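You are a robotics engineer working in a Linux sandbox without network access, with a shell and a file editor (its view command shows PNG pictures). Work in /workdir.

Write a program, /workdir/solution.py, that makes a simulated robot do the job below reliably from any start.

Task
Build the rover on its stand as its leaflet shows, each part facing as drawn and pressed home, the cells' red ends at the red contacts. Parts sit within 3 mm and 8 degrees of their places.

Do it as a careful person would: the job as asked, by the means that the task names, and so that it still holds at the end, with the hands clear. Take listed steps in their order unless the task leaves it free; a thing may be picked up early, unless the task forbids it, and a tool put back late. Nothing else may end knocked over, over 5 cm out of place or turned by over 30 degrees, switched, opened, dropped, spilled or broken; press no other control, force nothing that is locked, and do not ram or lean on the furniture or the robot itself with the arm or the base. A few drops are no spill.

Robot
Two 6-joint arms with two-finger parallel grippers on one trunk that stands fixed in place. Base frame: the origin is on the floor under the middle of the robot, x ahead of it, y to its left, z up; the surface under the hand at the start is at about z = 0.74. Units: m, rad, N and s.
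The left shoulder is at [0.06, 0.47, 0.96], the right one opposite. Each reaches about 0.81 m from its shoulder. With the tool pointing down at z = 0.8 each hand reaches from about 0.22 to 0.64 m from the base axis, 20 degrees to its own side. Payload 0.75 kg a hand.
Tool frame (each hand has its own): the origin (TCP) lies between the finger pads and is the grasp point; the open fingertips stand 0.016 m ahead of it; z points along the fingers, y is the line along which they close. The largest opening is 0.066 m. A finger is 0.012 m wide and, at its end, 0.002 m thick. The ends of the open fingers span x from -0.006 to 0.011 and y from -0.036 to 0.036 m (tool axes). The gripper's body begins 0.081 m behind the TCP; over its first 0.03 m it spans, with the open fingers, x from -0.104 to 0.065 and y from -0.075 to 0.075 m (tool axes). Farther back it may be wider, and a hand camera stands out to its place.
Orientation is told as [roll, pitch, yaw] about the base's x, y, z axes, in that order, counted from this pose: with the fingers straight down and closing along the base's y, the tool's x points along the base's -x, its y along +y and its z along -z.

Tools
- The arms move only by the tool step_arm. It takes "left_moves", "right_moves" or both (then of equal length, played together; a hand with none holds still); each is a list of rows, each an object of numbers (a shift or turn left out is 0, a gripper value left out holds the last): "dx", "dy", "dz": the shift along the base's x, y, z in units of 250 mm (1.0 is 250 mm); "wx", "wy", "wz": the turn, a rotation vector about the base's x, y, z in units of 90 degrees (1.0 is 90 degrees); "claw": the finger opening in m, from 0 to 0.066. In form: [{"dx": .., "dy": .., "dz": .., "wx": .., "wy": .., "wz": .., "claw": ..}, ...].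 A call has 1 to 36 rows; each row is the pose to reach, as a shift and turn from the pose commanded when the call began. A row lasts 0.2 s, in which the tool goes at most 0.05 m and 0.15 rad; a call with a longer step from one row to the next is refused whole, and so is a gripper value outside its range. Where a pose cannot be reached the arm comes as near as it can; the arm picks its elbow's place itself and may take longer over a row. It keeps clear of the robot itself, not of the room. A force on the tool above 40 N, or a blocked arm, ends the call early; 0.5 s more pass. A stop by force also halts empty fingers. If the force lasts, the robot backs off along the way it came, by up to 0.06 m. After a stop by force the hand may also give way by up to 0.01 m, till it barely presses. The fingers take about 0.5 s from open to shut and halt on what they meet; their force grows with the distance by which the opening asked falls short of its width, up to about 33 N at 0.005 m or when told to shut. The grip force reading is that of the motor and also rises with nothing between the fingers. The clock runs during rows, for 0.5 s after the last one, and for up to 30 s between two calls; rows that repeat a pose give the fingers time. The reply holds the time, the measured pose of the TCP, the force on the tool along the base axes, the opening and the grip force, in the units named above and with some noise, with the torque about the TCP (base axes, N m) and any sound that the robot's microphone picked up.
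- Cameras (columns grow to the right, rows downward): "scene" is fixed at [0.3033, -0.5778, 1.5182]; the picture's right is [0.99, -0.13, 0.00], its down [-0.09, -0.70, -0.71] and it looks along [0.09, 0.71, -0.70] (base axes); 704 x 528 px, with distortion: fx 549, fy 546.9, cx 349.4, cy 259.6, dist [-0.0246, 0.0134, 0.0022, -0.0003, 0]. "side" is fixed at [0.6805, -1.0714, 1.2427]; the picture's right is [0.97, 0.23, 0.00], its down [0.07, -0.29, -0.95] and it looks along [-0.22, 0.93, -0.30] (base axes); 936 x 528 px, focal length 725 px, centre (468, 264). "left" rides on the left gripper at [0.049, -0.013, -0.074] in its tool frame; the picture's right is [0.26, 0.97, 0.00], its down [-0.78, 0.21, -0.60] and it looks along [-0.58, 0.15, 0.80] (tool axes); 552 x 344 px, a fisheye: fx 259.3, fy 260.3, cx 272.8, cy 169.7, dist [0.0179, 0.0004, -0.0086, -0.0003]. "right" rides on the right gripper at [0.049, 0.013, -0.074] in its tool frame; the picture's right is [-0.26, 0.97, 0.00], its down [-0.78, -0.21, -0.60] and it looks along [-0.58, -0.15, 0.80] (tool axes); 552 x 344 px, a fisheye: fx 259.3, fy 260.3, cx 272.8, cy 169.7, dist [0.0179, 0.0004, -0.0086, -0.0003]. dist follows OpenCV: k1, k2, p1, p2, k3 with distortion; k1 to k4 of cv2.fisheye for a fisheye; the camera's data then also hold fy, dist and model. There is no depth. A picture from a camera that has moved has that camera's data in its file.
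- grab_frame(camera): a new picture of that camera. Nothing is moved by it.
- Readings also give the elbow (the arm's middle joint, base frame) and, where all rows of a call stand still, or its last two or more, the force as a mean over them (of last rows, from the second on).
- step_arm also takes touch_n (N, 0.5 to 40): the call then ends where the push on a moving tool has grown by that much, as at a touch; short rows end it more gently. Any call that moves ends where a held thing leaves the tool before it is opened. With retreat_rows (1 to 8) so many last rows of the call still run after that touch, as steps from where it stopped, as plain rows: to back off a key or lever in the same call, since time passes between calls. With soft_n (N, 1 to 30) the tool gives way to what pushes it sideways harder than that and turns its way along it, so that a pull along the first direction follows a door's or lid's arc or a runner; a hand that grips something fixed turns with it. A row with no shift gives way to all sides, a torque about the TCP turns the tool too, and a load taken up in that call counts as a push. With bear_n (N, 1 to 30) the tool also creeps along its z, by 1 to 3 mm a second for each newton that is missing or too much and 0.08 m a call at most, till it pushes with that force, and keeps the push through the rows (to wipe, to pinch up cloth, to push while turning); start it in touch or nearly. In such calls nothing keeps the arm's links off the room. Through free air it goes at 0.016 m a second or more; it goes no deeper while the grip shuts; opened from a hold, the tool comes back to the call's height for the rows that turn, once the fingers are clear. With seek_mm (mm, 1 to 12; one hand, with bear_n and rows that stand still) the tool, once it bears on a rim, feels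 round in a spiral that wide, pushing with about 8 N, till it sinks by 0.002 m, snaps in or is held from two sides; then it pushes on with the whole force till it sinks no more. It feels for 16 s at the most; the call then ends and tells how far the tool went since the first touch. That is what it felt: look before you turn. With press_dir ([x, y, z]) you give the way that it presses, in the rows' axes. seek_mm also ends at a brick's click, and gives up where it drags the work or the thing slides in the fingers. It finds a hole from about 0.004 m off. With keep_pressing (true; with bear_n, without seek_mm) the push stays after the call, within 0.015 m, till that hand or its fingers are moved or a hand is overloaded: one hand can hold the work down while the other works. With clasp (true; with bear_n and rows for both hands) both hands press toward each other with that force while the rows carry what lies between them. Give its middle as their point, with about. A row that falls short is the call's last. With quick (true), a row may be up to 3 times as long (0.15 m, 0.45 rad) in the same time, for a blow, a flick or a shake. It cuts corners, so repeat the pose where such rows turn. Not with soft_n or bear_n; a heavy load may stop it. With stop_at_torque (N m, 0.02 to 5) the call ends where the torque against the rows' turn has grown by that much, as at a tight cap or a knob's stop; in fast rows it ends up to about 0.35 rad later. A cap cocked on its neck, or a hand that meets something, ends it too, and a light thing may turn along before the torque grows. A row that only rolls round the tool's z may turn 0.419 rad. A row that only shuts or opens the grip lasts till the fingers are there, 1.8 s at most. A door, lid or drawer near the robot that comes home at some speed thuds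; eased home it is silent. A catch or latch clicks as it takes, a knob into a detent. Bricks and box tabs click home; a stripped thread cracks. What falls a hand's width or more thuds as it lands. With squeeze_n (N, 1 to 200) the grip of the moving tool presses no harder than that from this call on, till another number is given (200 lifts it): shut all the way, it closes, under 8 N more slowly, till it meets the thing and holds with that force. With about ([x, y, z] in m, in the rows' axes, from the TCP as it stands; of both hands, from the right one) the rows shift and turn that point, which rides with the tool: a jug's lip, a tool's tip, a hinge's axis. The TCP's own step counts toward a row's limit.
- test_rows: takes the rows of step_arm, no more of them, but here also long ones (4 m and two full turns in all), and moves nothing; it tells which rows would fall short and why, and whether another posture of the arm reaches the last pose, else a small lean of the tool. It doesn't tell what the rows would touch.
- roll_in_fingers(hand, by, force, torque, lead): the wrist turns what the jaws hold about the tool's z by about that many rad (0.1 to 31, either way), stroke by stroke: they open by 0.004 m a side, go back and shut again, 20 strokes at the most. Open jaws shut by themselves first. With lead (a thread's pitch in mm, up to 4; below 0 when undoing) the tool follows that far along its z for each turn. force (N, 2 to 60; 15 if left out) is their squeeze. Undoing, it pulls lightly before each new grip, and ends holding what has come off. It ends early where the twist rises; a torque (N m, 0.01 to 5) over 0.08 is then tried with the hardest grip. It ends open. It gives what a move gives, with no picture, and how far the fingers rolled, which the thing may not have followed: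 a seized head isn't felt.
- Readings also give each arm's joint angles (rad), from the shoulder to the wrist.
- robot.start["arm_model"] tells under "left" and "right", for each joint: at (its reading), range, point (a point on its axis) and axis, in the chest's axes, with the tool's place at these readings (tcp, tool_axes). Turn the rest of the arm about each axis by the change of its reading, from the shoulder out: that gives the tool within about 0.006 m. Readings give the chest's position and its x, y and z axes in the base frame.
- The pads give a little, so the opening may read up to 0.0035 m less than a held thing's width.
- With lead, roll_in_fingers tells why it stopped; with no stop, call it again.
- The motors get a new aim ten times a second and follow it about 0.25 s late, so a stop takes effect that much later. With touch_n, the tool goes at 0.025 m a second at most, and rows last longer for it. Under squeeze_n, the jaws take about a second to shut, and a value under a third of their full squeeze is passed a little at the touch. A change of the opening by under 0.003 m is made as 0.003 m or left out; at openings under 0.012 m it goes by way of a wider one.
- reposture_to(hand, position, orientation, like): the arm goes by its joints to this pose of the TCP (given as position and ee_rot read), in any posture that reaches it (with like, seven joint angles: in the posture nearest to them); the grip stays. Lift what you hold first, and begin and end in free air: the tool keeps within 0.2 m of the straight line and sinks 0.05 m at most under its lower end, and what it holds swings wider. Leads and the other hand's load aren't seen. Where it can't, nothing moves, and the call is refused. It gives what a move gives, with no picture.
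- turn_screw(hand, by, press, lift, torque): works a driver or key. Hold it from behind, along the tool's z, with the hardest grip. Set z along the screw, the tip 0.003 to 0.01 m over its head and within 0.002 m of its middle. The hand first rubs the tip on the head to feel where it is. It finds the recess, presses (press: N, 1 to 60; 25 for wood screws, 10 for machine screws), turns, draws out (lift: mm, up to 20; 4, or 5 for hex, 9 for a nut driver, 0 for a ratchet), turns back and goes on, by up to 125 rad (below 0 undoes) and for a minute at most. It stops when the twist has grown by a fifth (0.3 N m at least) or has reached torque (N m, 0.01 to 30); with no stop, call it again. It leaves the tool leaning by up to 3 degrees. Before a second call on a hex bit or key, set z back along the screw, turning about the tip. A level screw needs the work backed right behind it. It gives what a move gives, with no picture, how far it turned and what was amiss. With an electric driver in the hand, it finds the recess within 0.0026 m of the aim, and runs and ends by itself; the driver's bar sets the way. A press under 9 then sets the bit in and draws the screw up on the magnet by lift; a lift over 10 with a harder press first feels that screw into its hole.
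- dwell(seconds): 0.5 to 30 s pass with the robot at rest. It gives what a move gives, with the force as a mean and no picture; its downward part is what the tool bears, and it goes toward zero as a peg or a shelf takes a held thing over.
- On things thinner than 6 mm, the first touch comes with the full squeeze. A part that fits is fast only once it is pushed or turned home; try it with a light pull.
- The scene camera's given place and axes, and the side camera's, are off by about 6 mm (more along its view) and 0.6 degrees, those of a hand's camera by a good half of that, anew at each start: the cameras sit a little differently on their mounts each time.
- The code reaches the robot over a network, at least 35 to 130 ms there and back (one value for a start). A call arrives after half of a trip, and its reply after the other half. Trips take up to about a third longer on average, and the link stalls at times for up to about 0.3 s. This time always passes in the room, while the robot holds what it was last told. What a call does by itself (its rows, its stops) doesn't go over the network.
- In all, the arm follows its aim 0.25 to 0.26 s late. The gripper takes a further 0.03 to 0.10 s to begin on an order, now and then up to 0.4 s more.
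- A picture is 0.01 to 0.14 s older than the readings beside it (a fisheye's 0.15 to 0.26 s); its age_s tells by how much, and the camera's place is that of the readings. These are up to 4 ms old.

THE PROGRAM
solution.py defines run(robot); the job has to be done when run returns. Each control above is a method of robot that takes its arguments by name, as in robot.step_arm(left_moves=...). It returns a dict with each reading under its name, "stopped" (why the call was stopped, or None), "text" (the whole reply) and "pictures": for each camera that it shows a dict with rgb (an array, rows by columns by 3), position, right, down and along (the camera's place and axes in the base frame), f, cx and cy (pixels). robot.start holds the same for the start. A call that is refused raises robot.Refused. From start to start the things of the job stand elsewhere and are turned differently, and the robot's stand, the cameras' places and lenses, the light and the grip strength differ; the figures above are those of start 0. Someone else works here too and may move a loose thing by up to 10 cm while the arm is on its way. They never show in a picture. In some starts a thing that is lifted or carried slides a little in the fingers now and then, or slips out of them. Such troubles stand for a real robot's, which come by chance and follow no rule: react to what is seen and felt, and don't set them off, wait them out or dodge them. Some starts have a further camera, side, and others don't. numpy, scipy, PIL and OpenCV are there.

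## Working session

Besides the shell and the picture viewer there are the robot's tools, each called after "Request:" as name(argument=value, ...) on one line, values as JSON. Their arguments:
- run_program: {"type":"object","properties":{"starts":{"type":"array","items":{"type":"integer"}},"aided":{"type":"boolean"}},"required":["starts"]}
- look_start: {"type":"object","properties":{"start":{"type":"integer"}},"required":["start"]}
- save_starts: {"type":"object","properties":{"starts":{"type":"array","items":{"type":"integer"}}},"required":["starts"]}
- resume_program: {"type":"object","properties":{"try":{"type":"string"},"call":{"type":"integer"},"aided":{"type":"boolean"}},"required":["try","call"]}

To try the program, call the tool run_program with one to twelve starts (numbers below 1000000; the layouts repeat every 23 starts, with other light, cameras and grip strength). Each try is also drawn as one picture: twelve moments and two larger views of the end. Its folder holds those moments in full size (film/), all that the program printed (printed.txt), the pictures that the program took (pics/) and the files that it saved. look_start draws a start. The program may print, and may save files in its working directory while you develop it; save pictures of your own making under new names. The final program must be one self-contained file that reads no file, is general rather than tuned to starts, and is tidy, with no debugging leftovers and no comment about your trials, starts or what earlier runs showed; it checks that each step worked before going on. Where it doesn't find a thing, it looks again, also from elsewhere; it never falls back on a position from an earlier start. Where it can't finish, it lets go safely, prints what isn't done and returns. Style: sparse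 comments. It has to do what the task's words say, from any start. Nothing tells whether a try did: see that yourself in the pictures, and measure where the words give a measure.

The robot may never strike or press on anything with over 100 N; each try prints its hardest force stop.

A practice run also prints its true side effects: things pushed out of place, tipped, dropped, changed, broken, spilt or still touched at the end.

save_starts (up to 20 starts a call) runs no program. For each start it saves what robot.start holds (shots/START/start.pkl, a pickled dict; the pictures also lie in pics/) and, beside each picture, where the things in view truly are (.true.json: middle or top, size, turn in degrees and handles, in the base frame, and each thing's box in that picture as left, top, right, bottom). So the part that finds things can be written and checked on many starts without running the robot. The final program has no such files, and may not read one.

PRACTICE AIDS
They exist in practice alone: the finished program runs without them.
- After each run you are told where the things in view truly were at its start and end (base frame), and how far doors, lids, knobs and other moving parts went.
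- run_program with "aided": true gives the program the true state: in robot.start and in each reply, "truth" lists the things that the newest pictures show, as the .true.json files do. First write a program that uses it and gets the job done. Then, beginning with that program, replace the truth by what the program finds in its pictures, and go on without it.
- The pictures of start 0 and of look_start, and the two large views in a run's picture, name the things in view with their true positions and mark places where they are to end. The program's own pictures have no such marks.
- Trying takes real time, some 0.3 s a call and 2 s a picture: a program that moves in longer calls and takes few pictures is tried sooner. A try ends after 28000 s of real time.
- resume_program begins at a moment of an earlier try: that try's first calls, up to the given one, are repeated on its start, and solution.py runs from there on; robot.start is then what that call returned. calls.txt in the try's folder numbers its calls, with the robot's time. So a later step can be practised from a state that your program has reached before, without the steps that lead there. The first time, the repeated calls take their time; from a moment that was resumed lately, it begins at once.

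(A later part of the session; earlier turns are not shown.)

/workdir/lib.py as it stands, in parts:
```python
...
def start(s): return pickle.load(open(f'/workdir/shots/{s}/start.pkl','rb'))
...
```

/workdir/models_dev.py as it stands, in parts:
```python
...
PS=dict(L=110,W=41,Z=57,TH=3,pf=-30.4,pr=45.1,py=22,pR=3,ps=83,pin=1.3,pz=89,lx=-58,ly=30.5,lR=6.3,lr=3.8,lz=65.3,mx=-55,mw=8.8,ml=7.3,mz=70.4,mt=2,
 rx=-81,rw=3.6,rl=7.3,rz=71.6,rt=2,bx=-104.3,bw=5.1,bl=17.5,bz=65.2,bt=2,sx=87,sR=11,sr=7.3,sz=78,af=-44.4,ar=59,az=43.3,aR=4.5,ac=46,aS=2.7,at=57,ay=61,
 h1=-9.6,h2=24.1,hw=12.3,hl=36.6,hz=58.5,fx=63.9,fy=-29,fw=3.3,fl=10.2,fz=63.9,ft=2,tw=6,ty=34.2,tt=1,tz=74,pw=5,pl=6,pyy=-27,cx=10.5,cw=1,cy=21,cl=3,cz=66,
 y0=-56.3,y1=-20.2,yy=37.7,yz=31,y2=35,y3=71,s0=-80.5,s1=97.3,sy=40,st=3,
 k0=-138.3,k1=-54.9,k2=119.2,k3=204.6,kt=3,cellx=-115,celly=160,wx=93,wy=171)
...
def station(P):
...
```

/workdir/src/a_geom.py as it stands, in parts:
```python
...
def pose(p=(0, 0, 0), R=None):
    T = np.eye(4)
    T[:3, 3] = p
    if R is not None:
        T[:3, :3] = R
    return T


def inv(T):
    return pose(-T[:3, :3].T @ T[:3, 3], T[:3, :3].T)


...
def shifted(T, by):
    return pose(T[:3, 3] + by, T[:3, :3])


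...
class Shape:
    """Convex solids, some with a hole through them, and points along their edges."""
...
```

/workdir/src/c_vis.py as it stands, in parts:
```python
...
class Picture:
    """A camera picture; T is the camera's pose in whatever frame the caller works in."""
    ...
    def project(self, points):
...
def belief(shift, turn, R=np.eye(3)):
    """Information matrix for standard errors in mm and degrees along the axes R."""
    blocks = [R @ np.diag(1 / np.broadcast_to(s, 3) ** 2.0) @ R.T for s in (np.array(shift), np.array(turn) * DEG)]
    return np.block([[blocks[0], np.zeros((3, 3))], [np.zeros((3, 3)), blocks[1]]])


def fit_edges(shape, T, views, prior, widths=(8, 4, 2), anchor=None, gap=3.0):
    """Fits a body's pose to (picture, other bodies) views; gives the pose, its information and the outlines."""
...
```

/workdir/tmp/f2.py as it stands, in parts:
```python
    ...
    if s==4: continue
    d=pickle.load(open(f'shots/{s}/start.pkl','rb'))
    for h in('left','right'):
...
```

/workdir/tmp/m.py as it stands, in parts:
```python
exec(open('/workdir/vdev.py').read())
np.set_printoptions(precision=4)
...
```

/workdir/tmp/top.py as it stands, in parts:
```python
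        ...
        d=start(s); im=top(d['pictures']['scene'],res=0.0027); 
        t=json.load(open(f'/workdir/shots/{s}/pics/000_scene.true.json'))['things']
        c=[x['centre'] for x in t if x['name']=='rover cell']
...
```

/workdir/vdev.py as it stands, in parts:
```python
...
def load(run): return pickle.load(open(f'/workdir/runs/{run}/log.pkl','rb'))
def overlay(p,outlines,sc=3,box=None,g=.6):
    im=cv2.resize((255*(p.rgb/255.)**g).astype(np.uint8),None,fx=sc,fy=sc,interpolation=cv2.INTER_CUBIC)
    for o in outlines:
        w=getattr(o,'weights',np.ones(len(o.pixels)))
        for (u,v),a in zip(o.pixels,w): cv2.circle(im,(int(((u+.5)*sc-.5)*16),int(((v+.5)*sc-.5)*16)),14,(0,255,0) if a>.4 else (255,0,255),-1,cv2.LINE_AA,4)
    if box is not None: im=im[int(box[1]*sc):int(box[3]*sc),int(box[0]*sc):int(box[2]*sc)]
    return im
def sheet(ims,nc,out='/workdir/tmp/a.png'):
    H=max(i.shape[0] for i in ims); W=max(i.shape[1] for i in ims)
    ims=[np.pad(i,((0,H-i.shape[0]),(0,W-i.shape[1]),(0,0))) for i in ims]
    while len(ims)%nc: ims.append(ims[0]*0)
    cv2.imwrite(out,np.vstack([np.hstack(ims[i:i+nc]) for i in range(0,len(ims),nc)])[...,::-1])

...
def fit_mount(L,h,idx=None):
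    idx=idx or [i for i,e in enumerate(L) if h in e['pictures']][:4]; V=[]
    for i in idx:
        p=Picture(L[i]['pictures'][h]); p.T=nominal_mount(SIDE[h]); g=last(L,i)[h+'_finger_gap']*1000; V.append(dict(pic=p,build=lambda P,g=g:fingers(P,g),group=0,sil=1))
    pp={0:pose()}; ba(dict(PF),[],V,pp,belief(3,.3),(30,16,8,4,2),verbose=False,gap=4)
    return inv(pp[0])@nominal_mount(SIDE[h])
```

View /workdir/tmp/a.png

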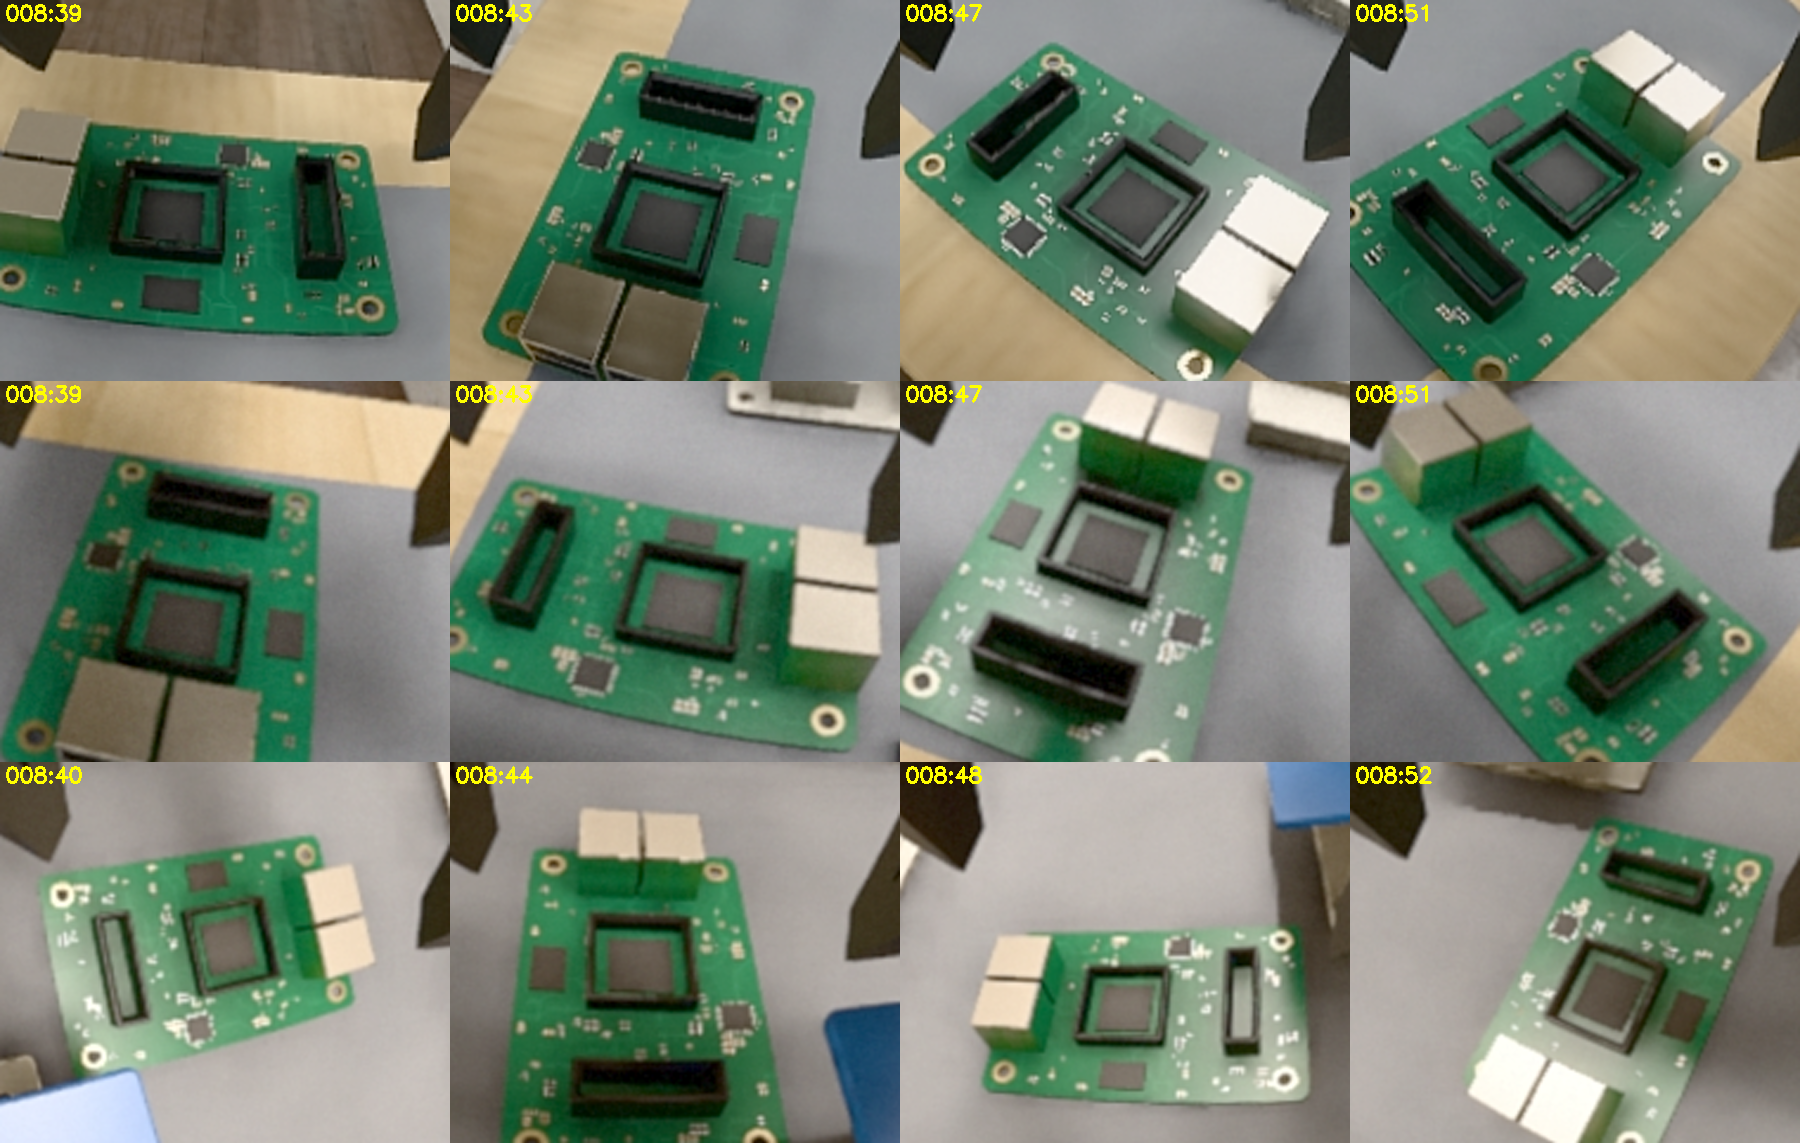

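View /workdir/tmp/b.png

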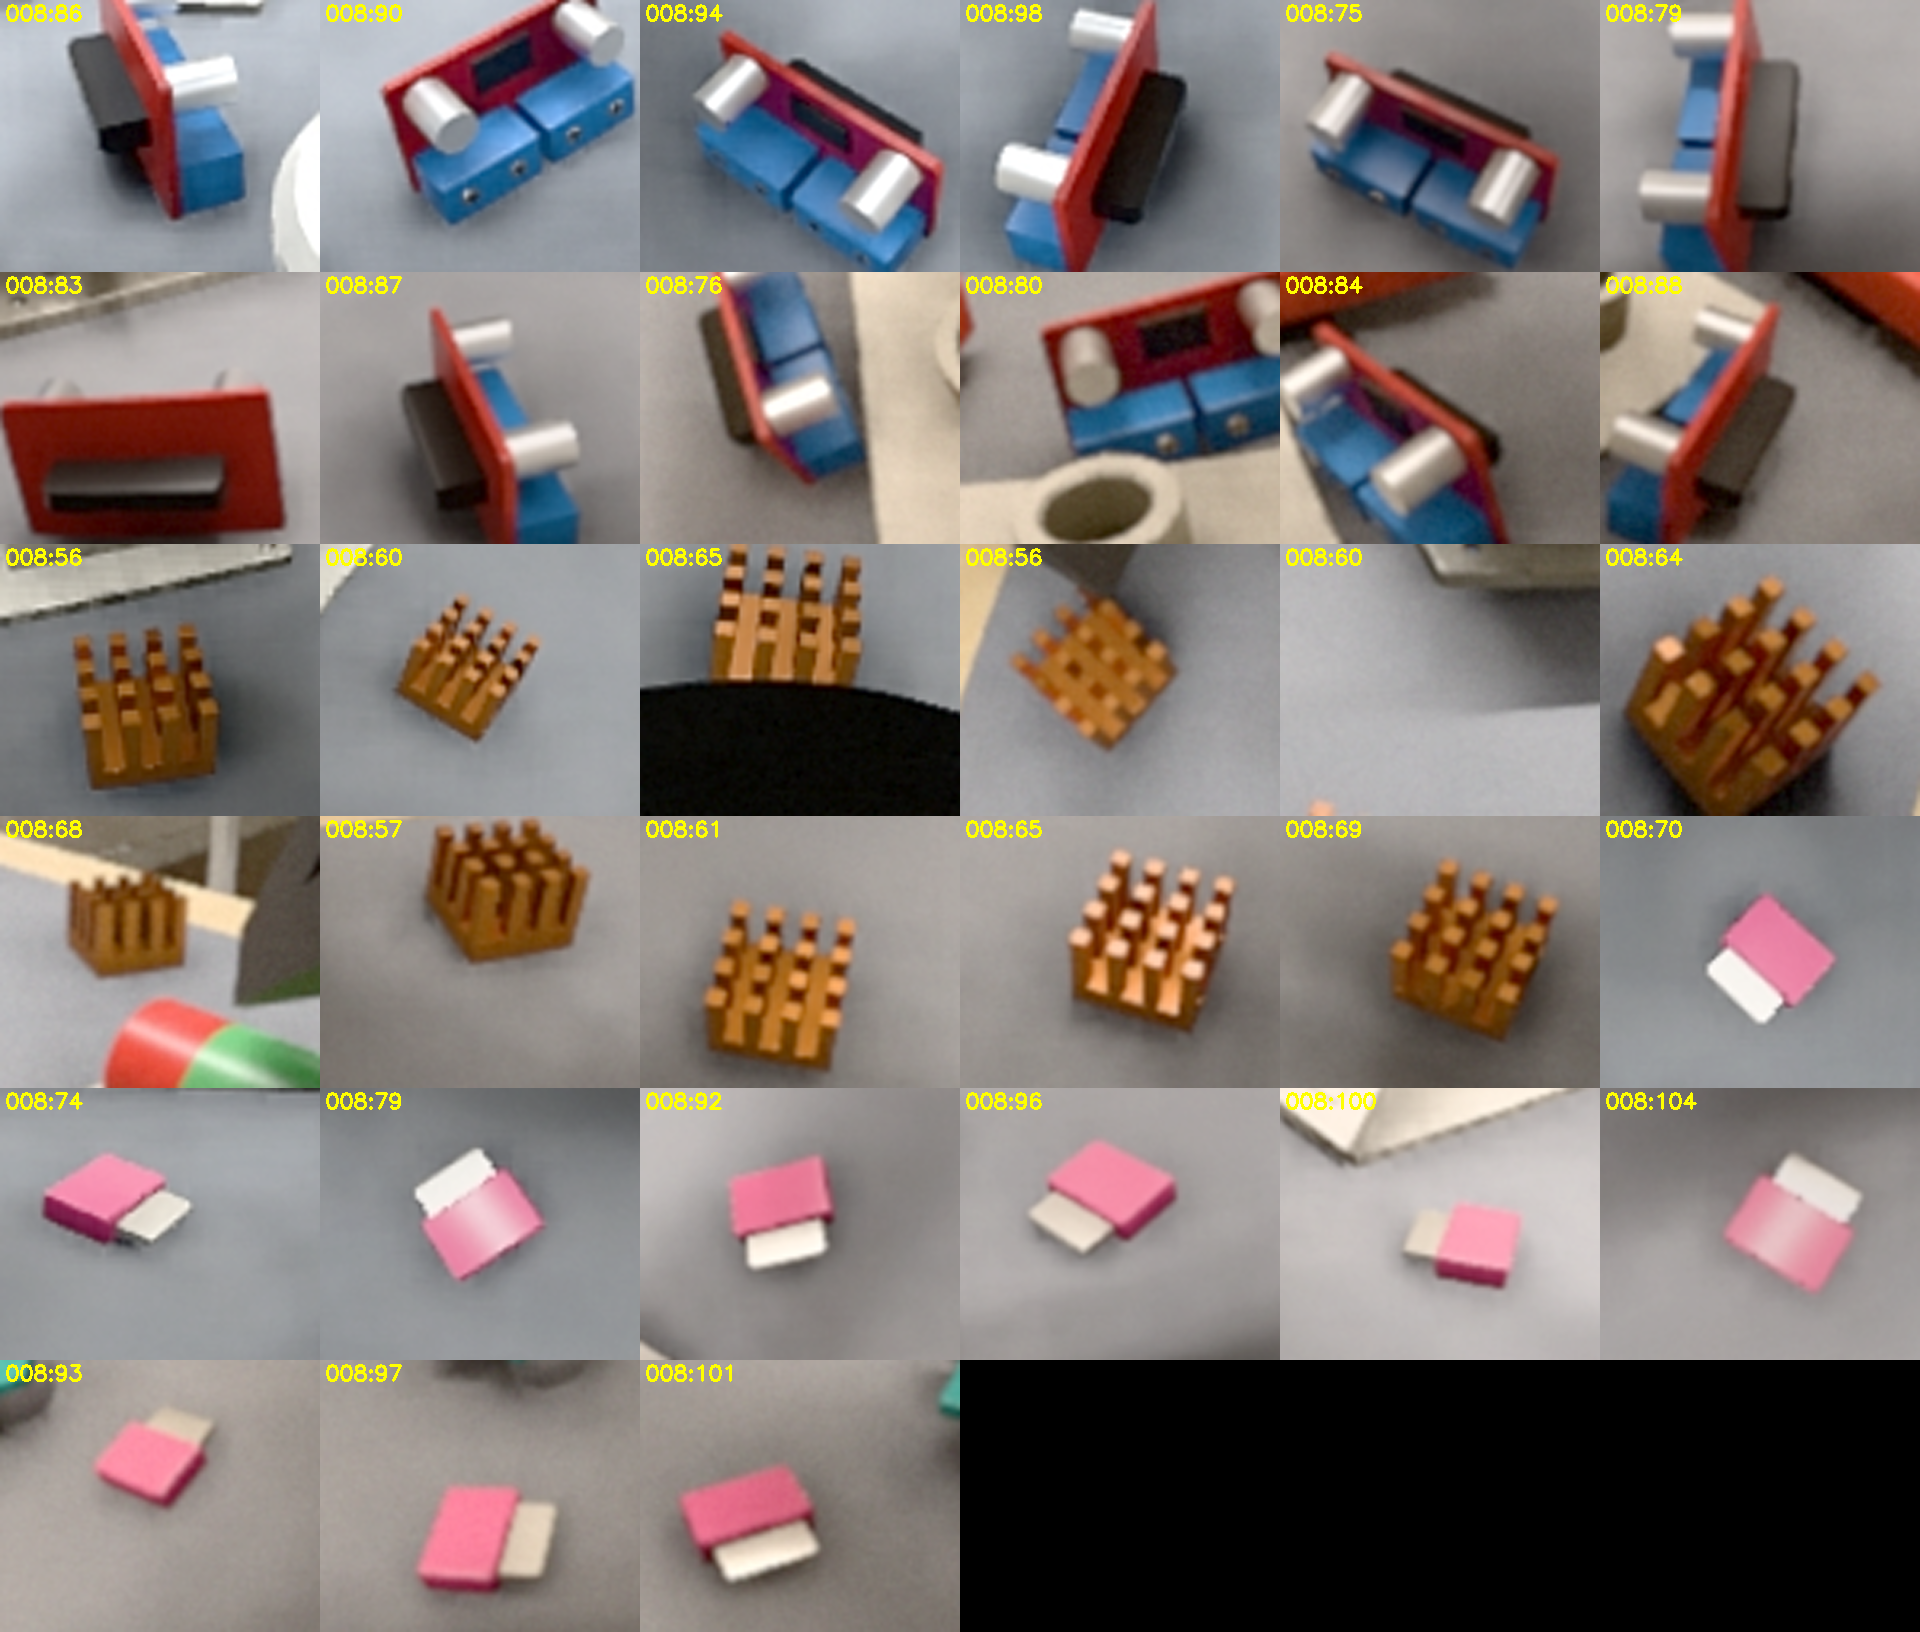

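```bash
cd /workdir && python tmp/crops.py 220 tmp/a.png mast bumper;  python tmp/crops.py 119 tmp/b.png lamp scanner range
```

```text
(no output)
```

View /workdir/tmp/a.png

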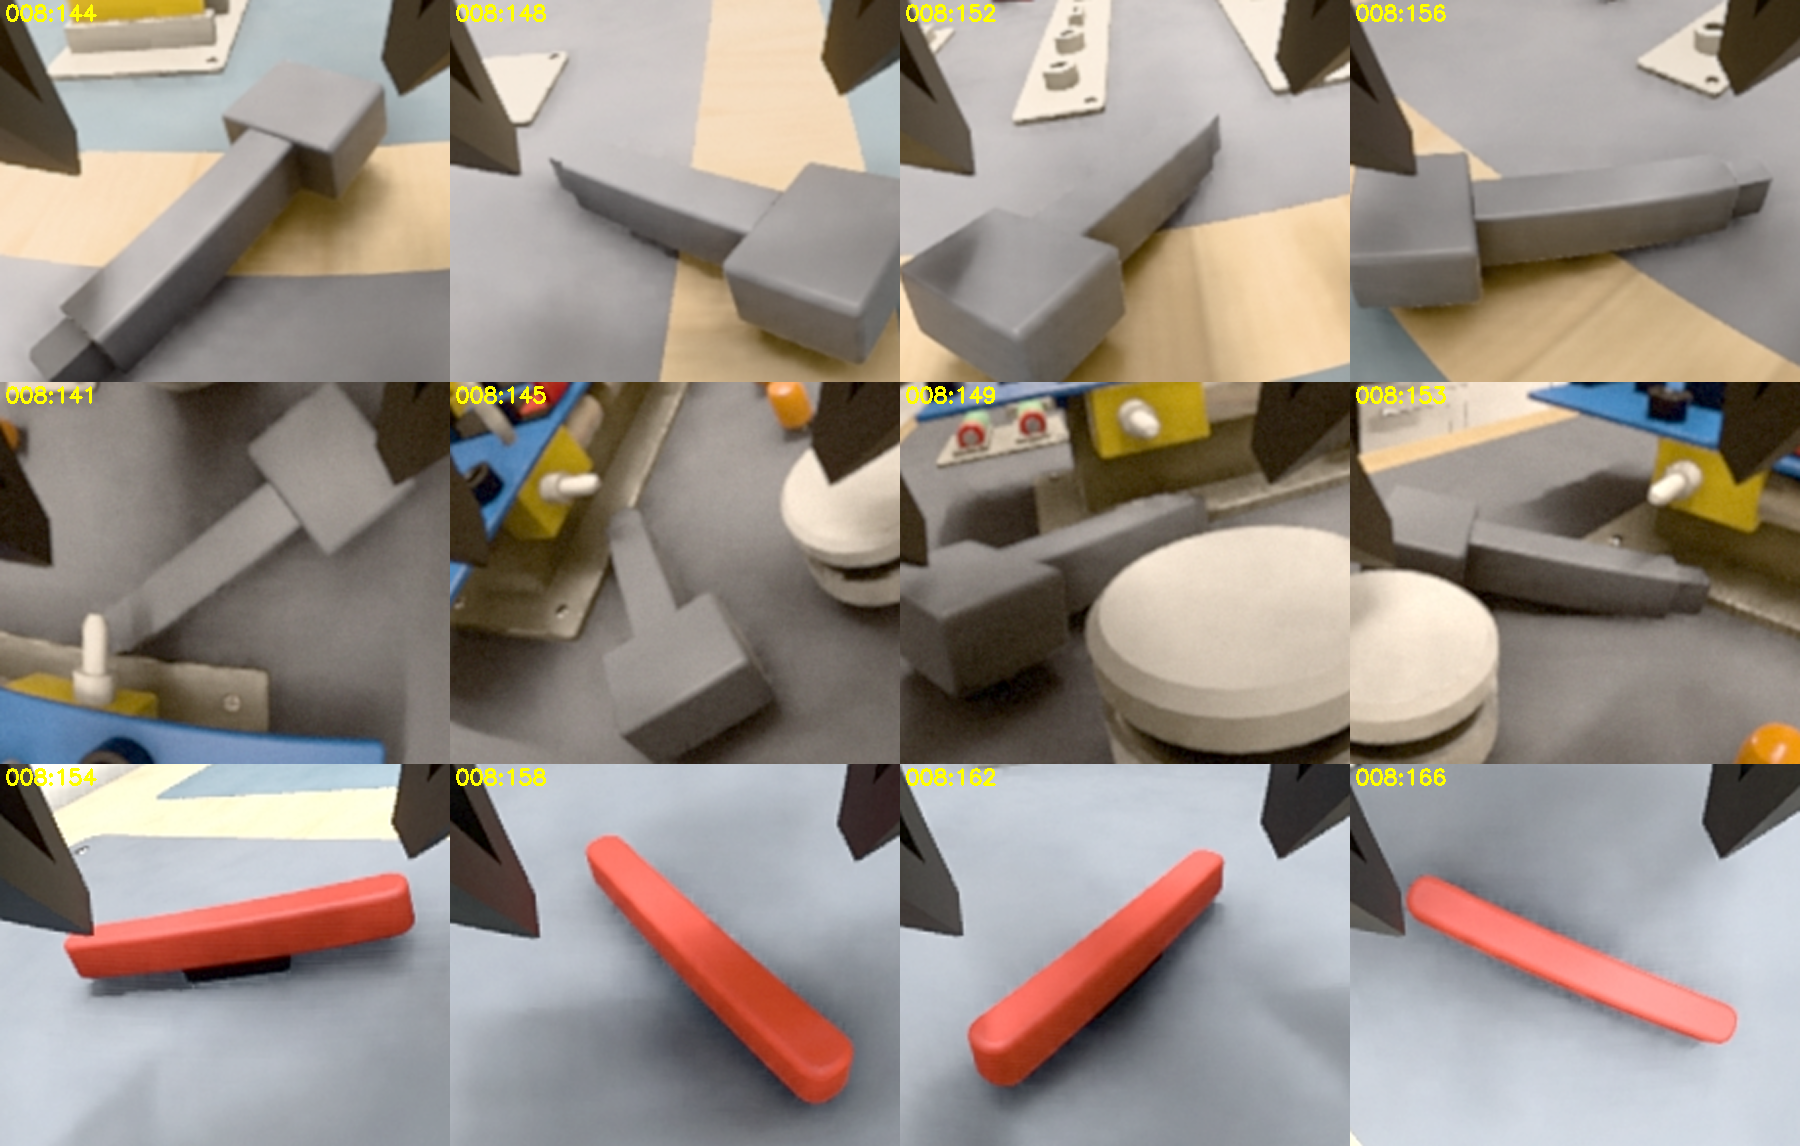

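View /workdir/tmp/b.png

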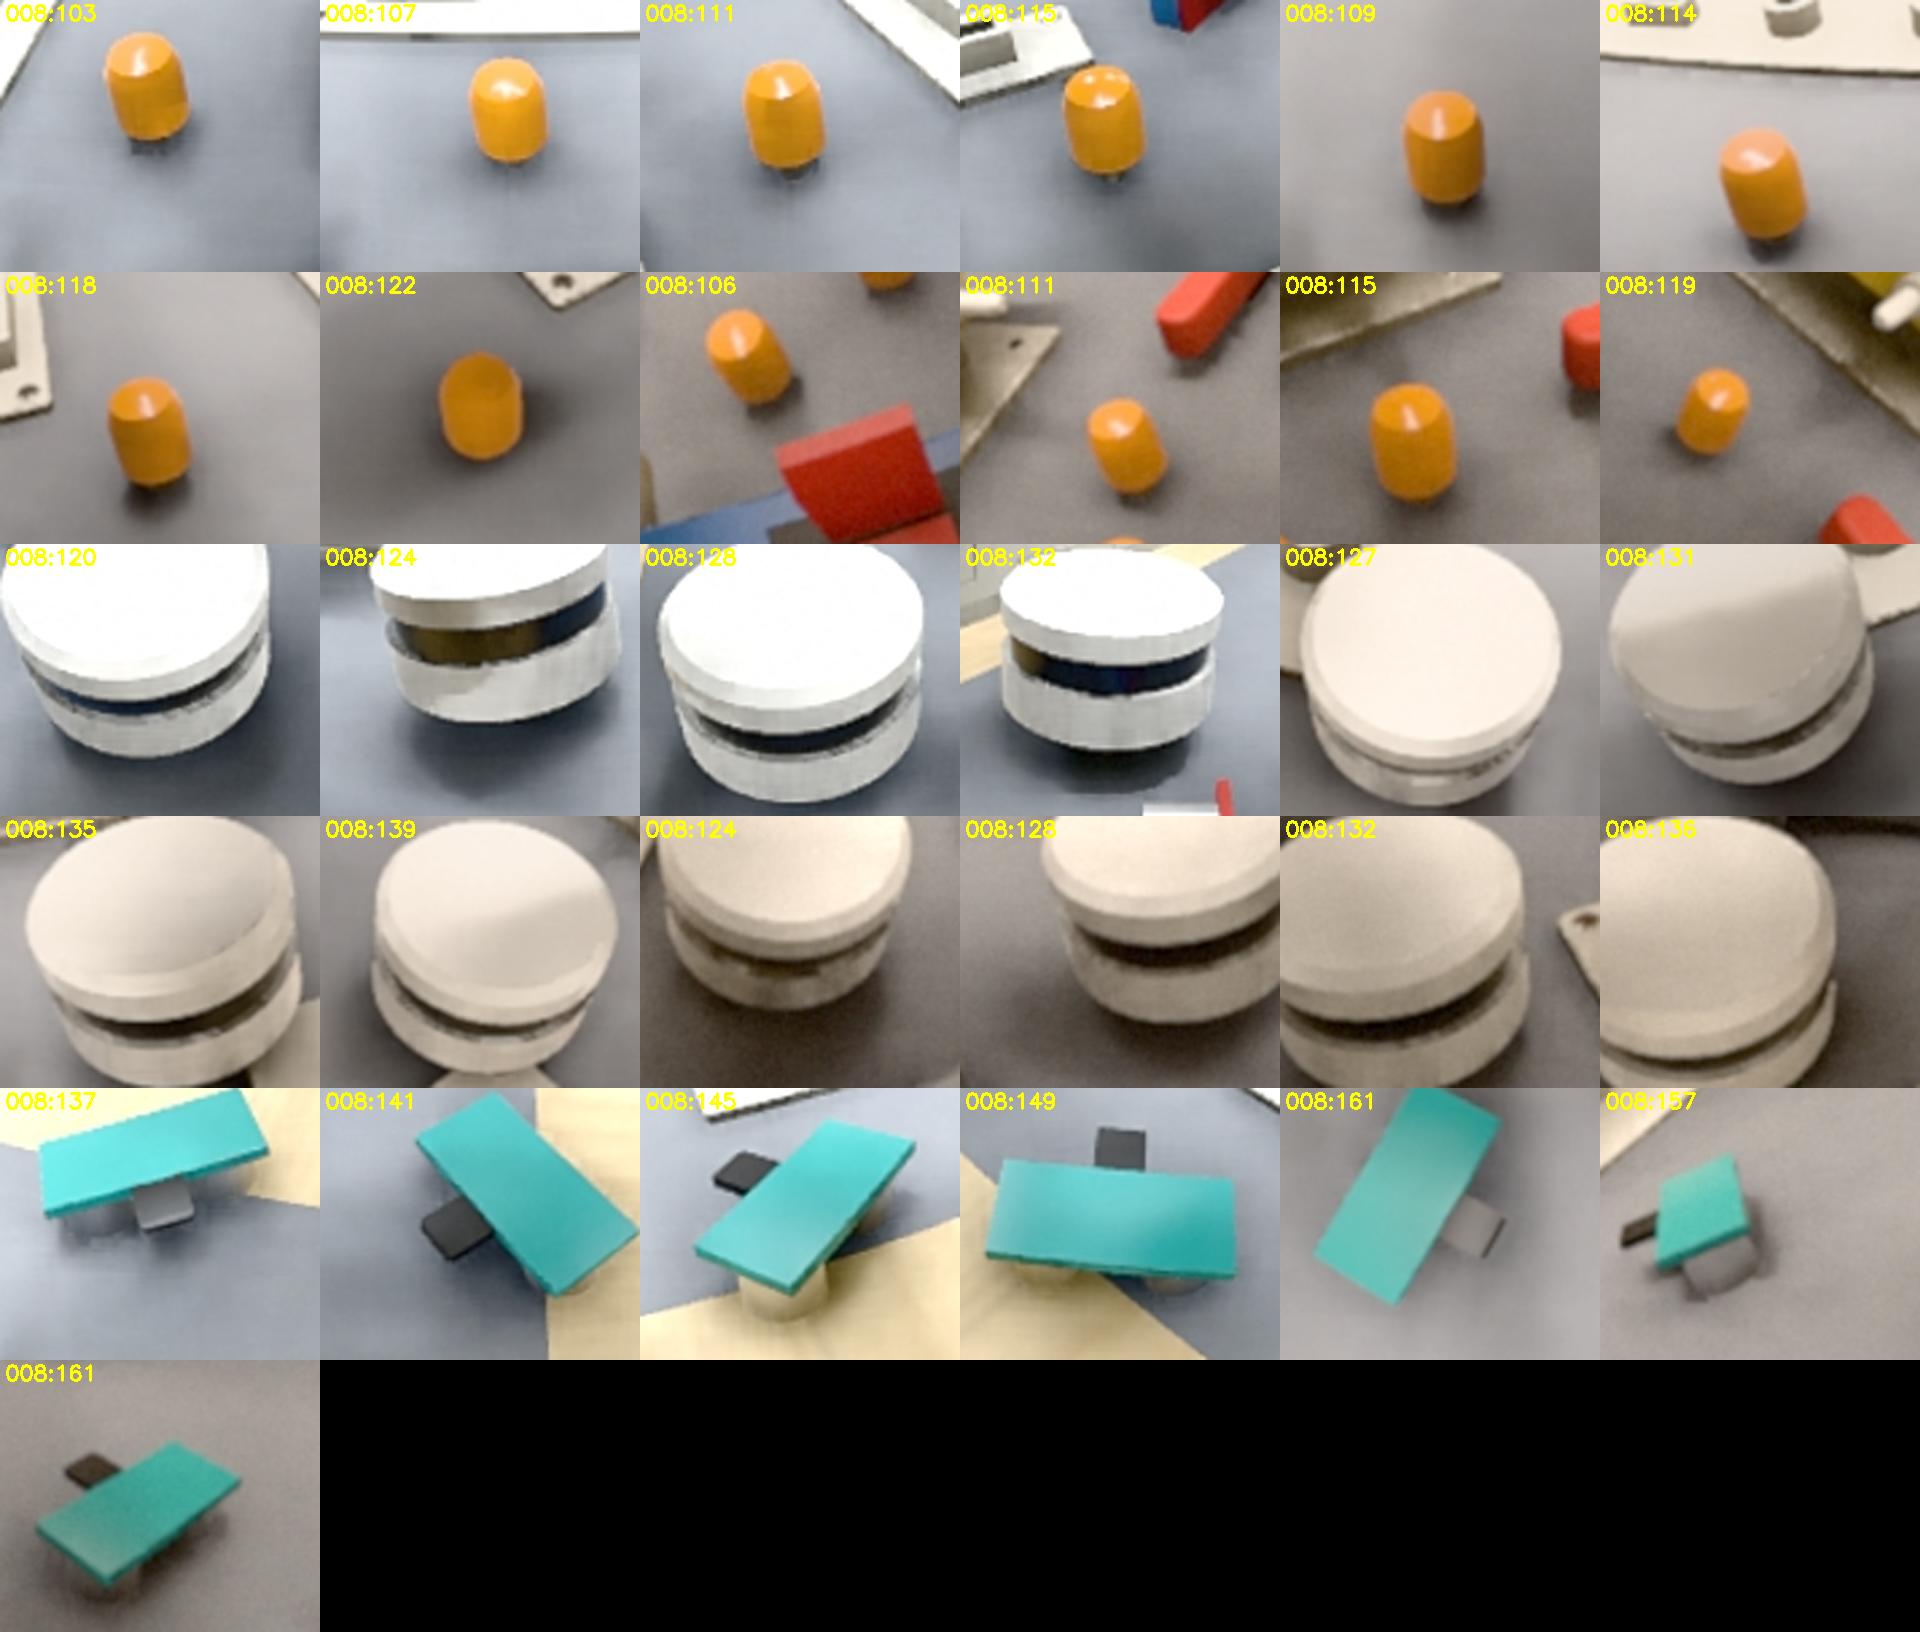

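```bash
cd /workdir && cat > tmp/mm.py <<'EOF'
exec(open('/workdir/vdev.py').read())
ims=[]
for s in range(23):
    d=pickle.load(open(f'shots/{s}/start.pkl','rb')); p=Picture(d['pictures']['scene'])
    t=[x for x in json.load(open(f'shots/{s}/pics/000_scene.true.json'))['things'] if x['name']=='camera mast']
    if not t: continue
    u,v=p.project(np.array(t[0]['centre'])*1000)[0].astype(int); u=np.clip(u,50,654); v=np.clip(v,50,478)
    im=overlay(p,[],3,(u-50,v-50,u+50,v+50),.8).copy(); cv2.putText(im,f"{s} {t[0]['tilt']}",(5,20),0,.7,(255,255,0),2); ims.append(im)
sheet(ims,6)
EOF
python tmp/mm.py; grep -A30 "camera mast" tmp/tr.txt | head -4
```

```text
camera mast
   0 [0.439, -0.124, 0.751] [0.034, 0.027, 0.102] -9.0 85 [0.733, 0.769] {}
   1 [0.642, 0.092, 0.749] [0.034, 0.027, 0.102] -12.0 82 [0.728, 0.77] {}
   2 [0.419, -0.253, 0.751] [0.034, 0.027, 0.102] -92.0 85 [0.733, 0.769] {}
```

View /workdir/tmp/a.png

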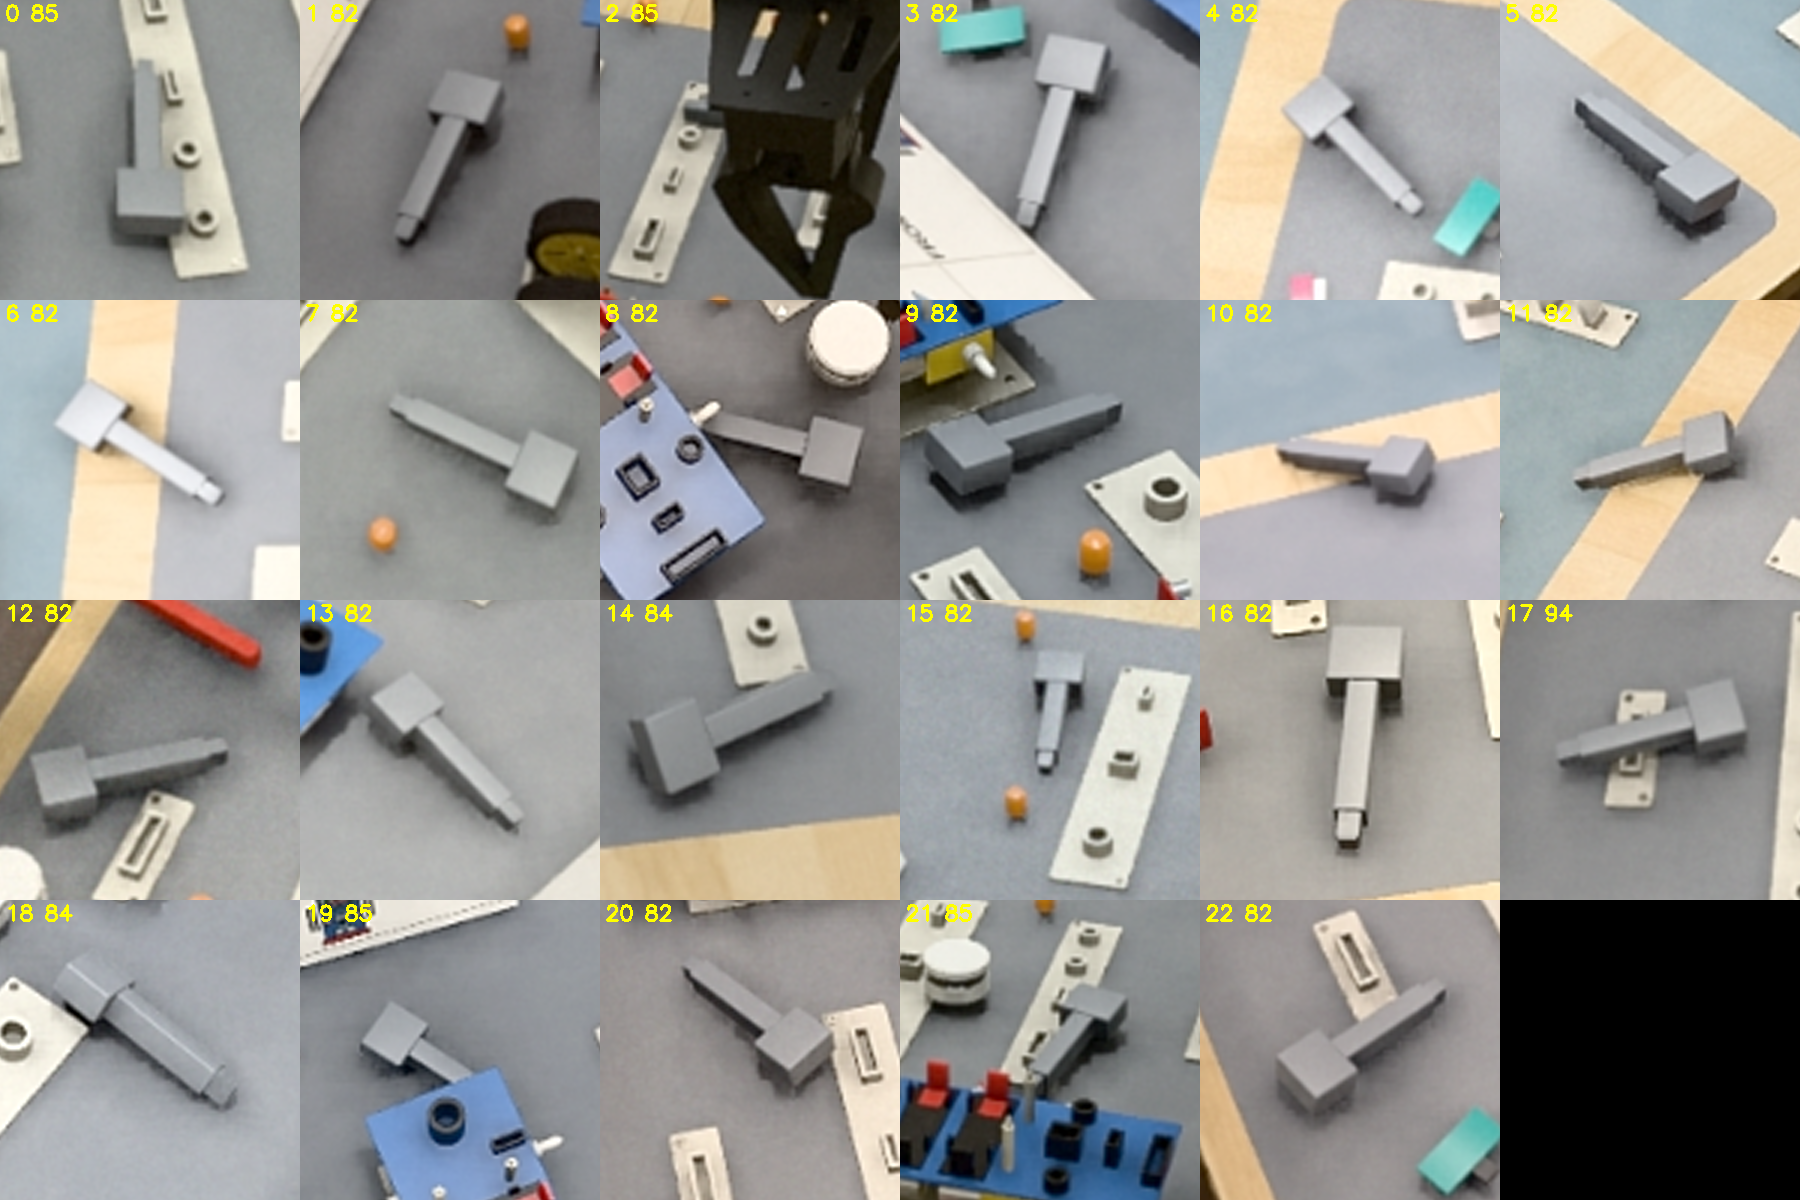

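```bash
cd /workdir && cat > tmp/top2.py <<'EOF'
exec(open('/workdir/vdev.py').read())
PS.update(dict(W=41.37,TH=2.8,pf=-30.7,pr=44.9,py=21.9,ps=83.9,lx=-58.55,ly=30.75,lR=6.8,lz=65.8,mx=-55.55,sx=86.6,sz=79.9))
S=Shape(station(PS))
def centre(s):
    T=json.load(open(f'shots/{s}/pics/000_scene.true.json'))['things']+json.load(open(f'shots/{s}/pics/000_side.true.json'))['things']
    w=[t['centre'] for t in T if t['name']=='rover wheel']; w=min(w,key=lambda c:c[1])
    return np.array([w[0]*1000-93,w[1]*1000-172,740])
def scene(s):
    d=pickle.load(open(f'shots/{s}/start.pkl','rb')); p=Picture(d['pictures']['scene']); p.T=shifted(p.T,-centre(s))
    T,info,os=fit_edges(S,pose(),[(p,[])],belief(10,.6),(12,6,3,2),gap=2); p.T=inv(T)@p.T
    return p,os[0].weights.mean()
def top(p,z=0,res=1,x0=-250,x1=500,y0=-650,y1=480):
    X,Y=np.meshgrid(np.arange(x1,x0,-res),np.arange(y1,y0,-res),indexing='ij')
    uv=p.project(np.c_[X.ravel(),Y.ravel(),np.full(X.size,z)]).astype(np.float32).reshape(*X.shape,2)
    im=cv2.remap(p.rgb,uv[...,0],uv[...,1],cv2.INTER_CUBIC)
    for x in range(-200,500,100):
        for y in range(-600,480,100): cv2.drawMarker(im,(int((y1-y)/res),int((x1-x)/res)),(255,0,255),0,6)
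    return im
if __name__=='__main__':
    ims=[top(scene(s)[0],z=2) for s in range(23)]; print([centre(s)[:2].tolist() for s in range(23)])
    med=np.median(np.array(ims),0).astype(np.uint8)
    sheet([cv2.resize(med,None,fx=1.6,fy=1.6)],1)
    sheet([cv2.resize(i,None,fx=.4,fy=.4,interpolation=cv2.INTER_AREA) for i in ims],4,'tmp/b.png')
EOF
python tmp/top2.py
```

```text
[[462.0, 129.0], [462.0, -21.0], [462.0, 29.0], [462.0, -21.0], [412.0, -71.0], [462.0, 29.0], [412.0, -171.0], [462.0, -71.0], [412.0, 29.0], [462.0, -21.0], [462.0, -21.0], [462.0, -21.0], [462.0, 129.0], [462.0, 29.0], [462.0, -21.0], [462.0, 79.0], [462.0, -21.0], [462.0, 29.0], [462.0, 29.0], [462.0, 79.0], [462.0, -121.0], [462.0, -21.0], [462.0, -21.0]]
```

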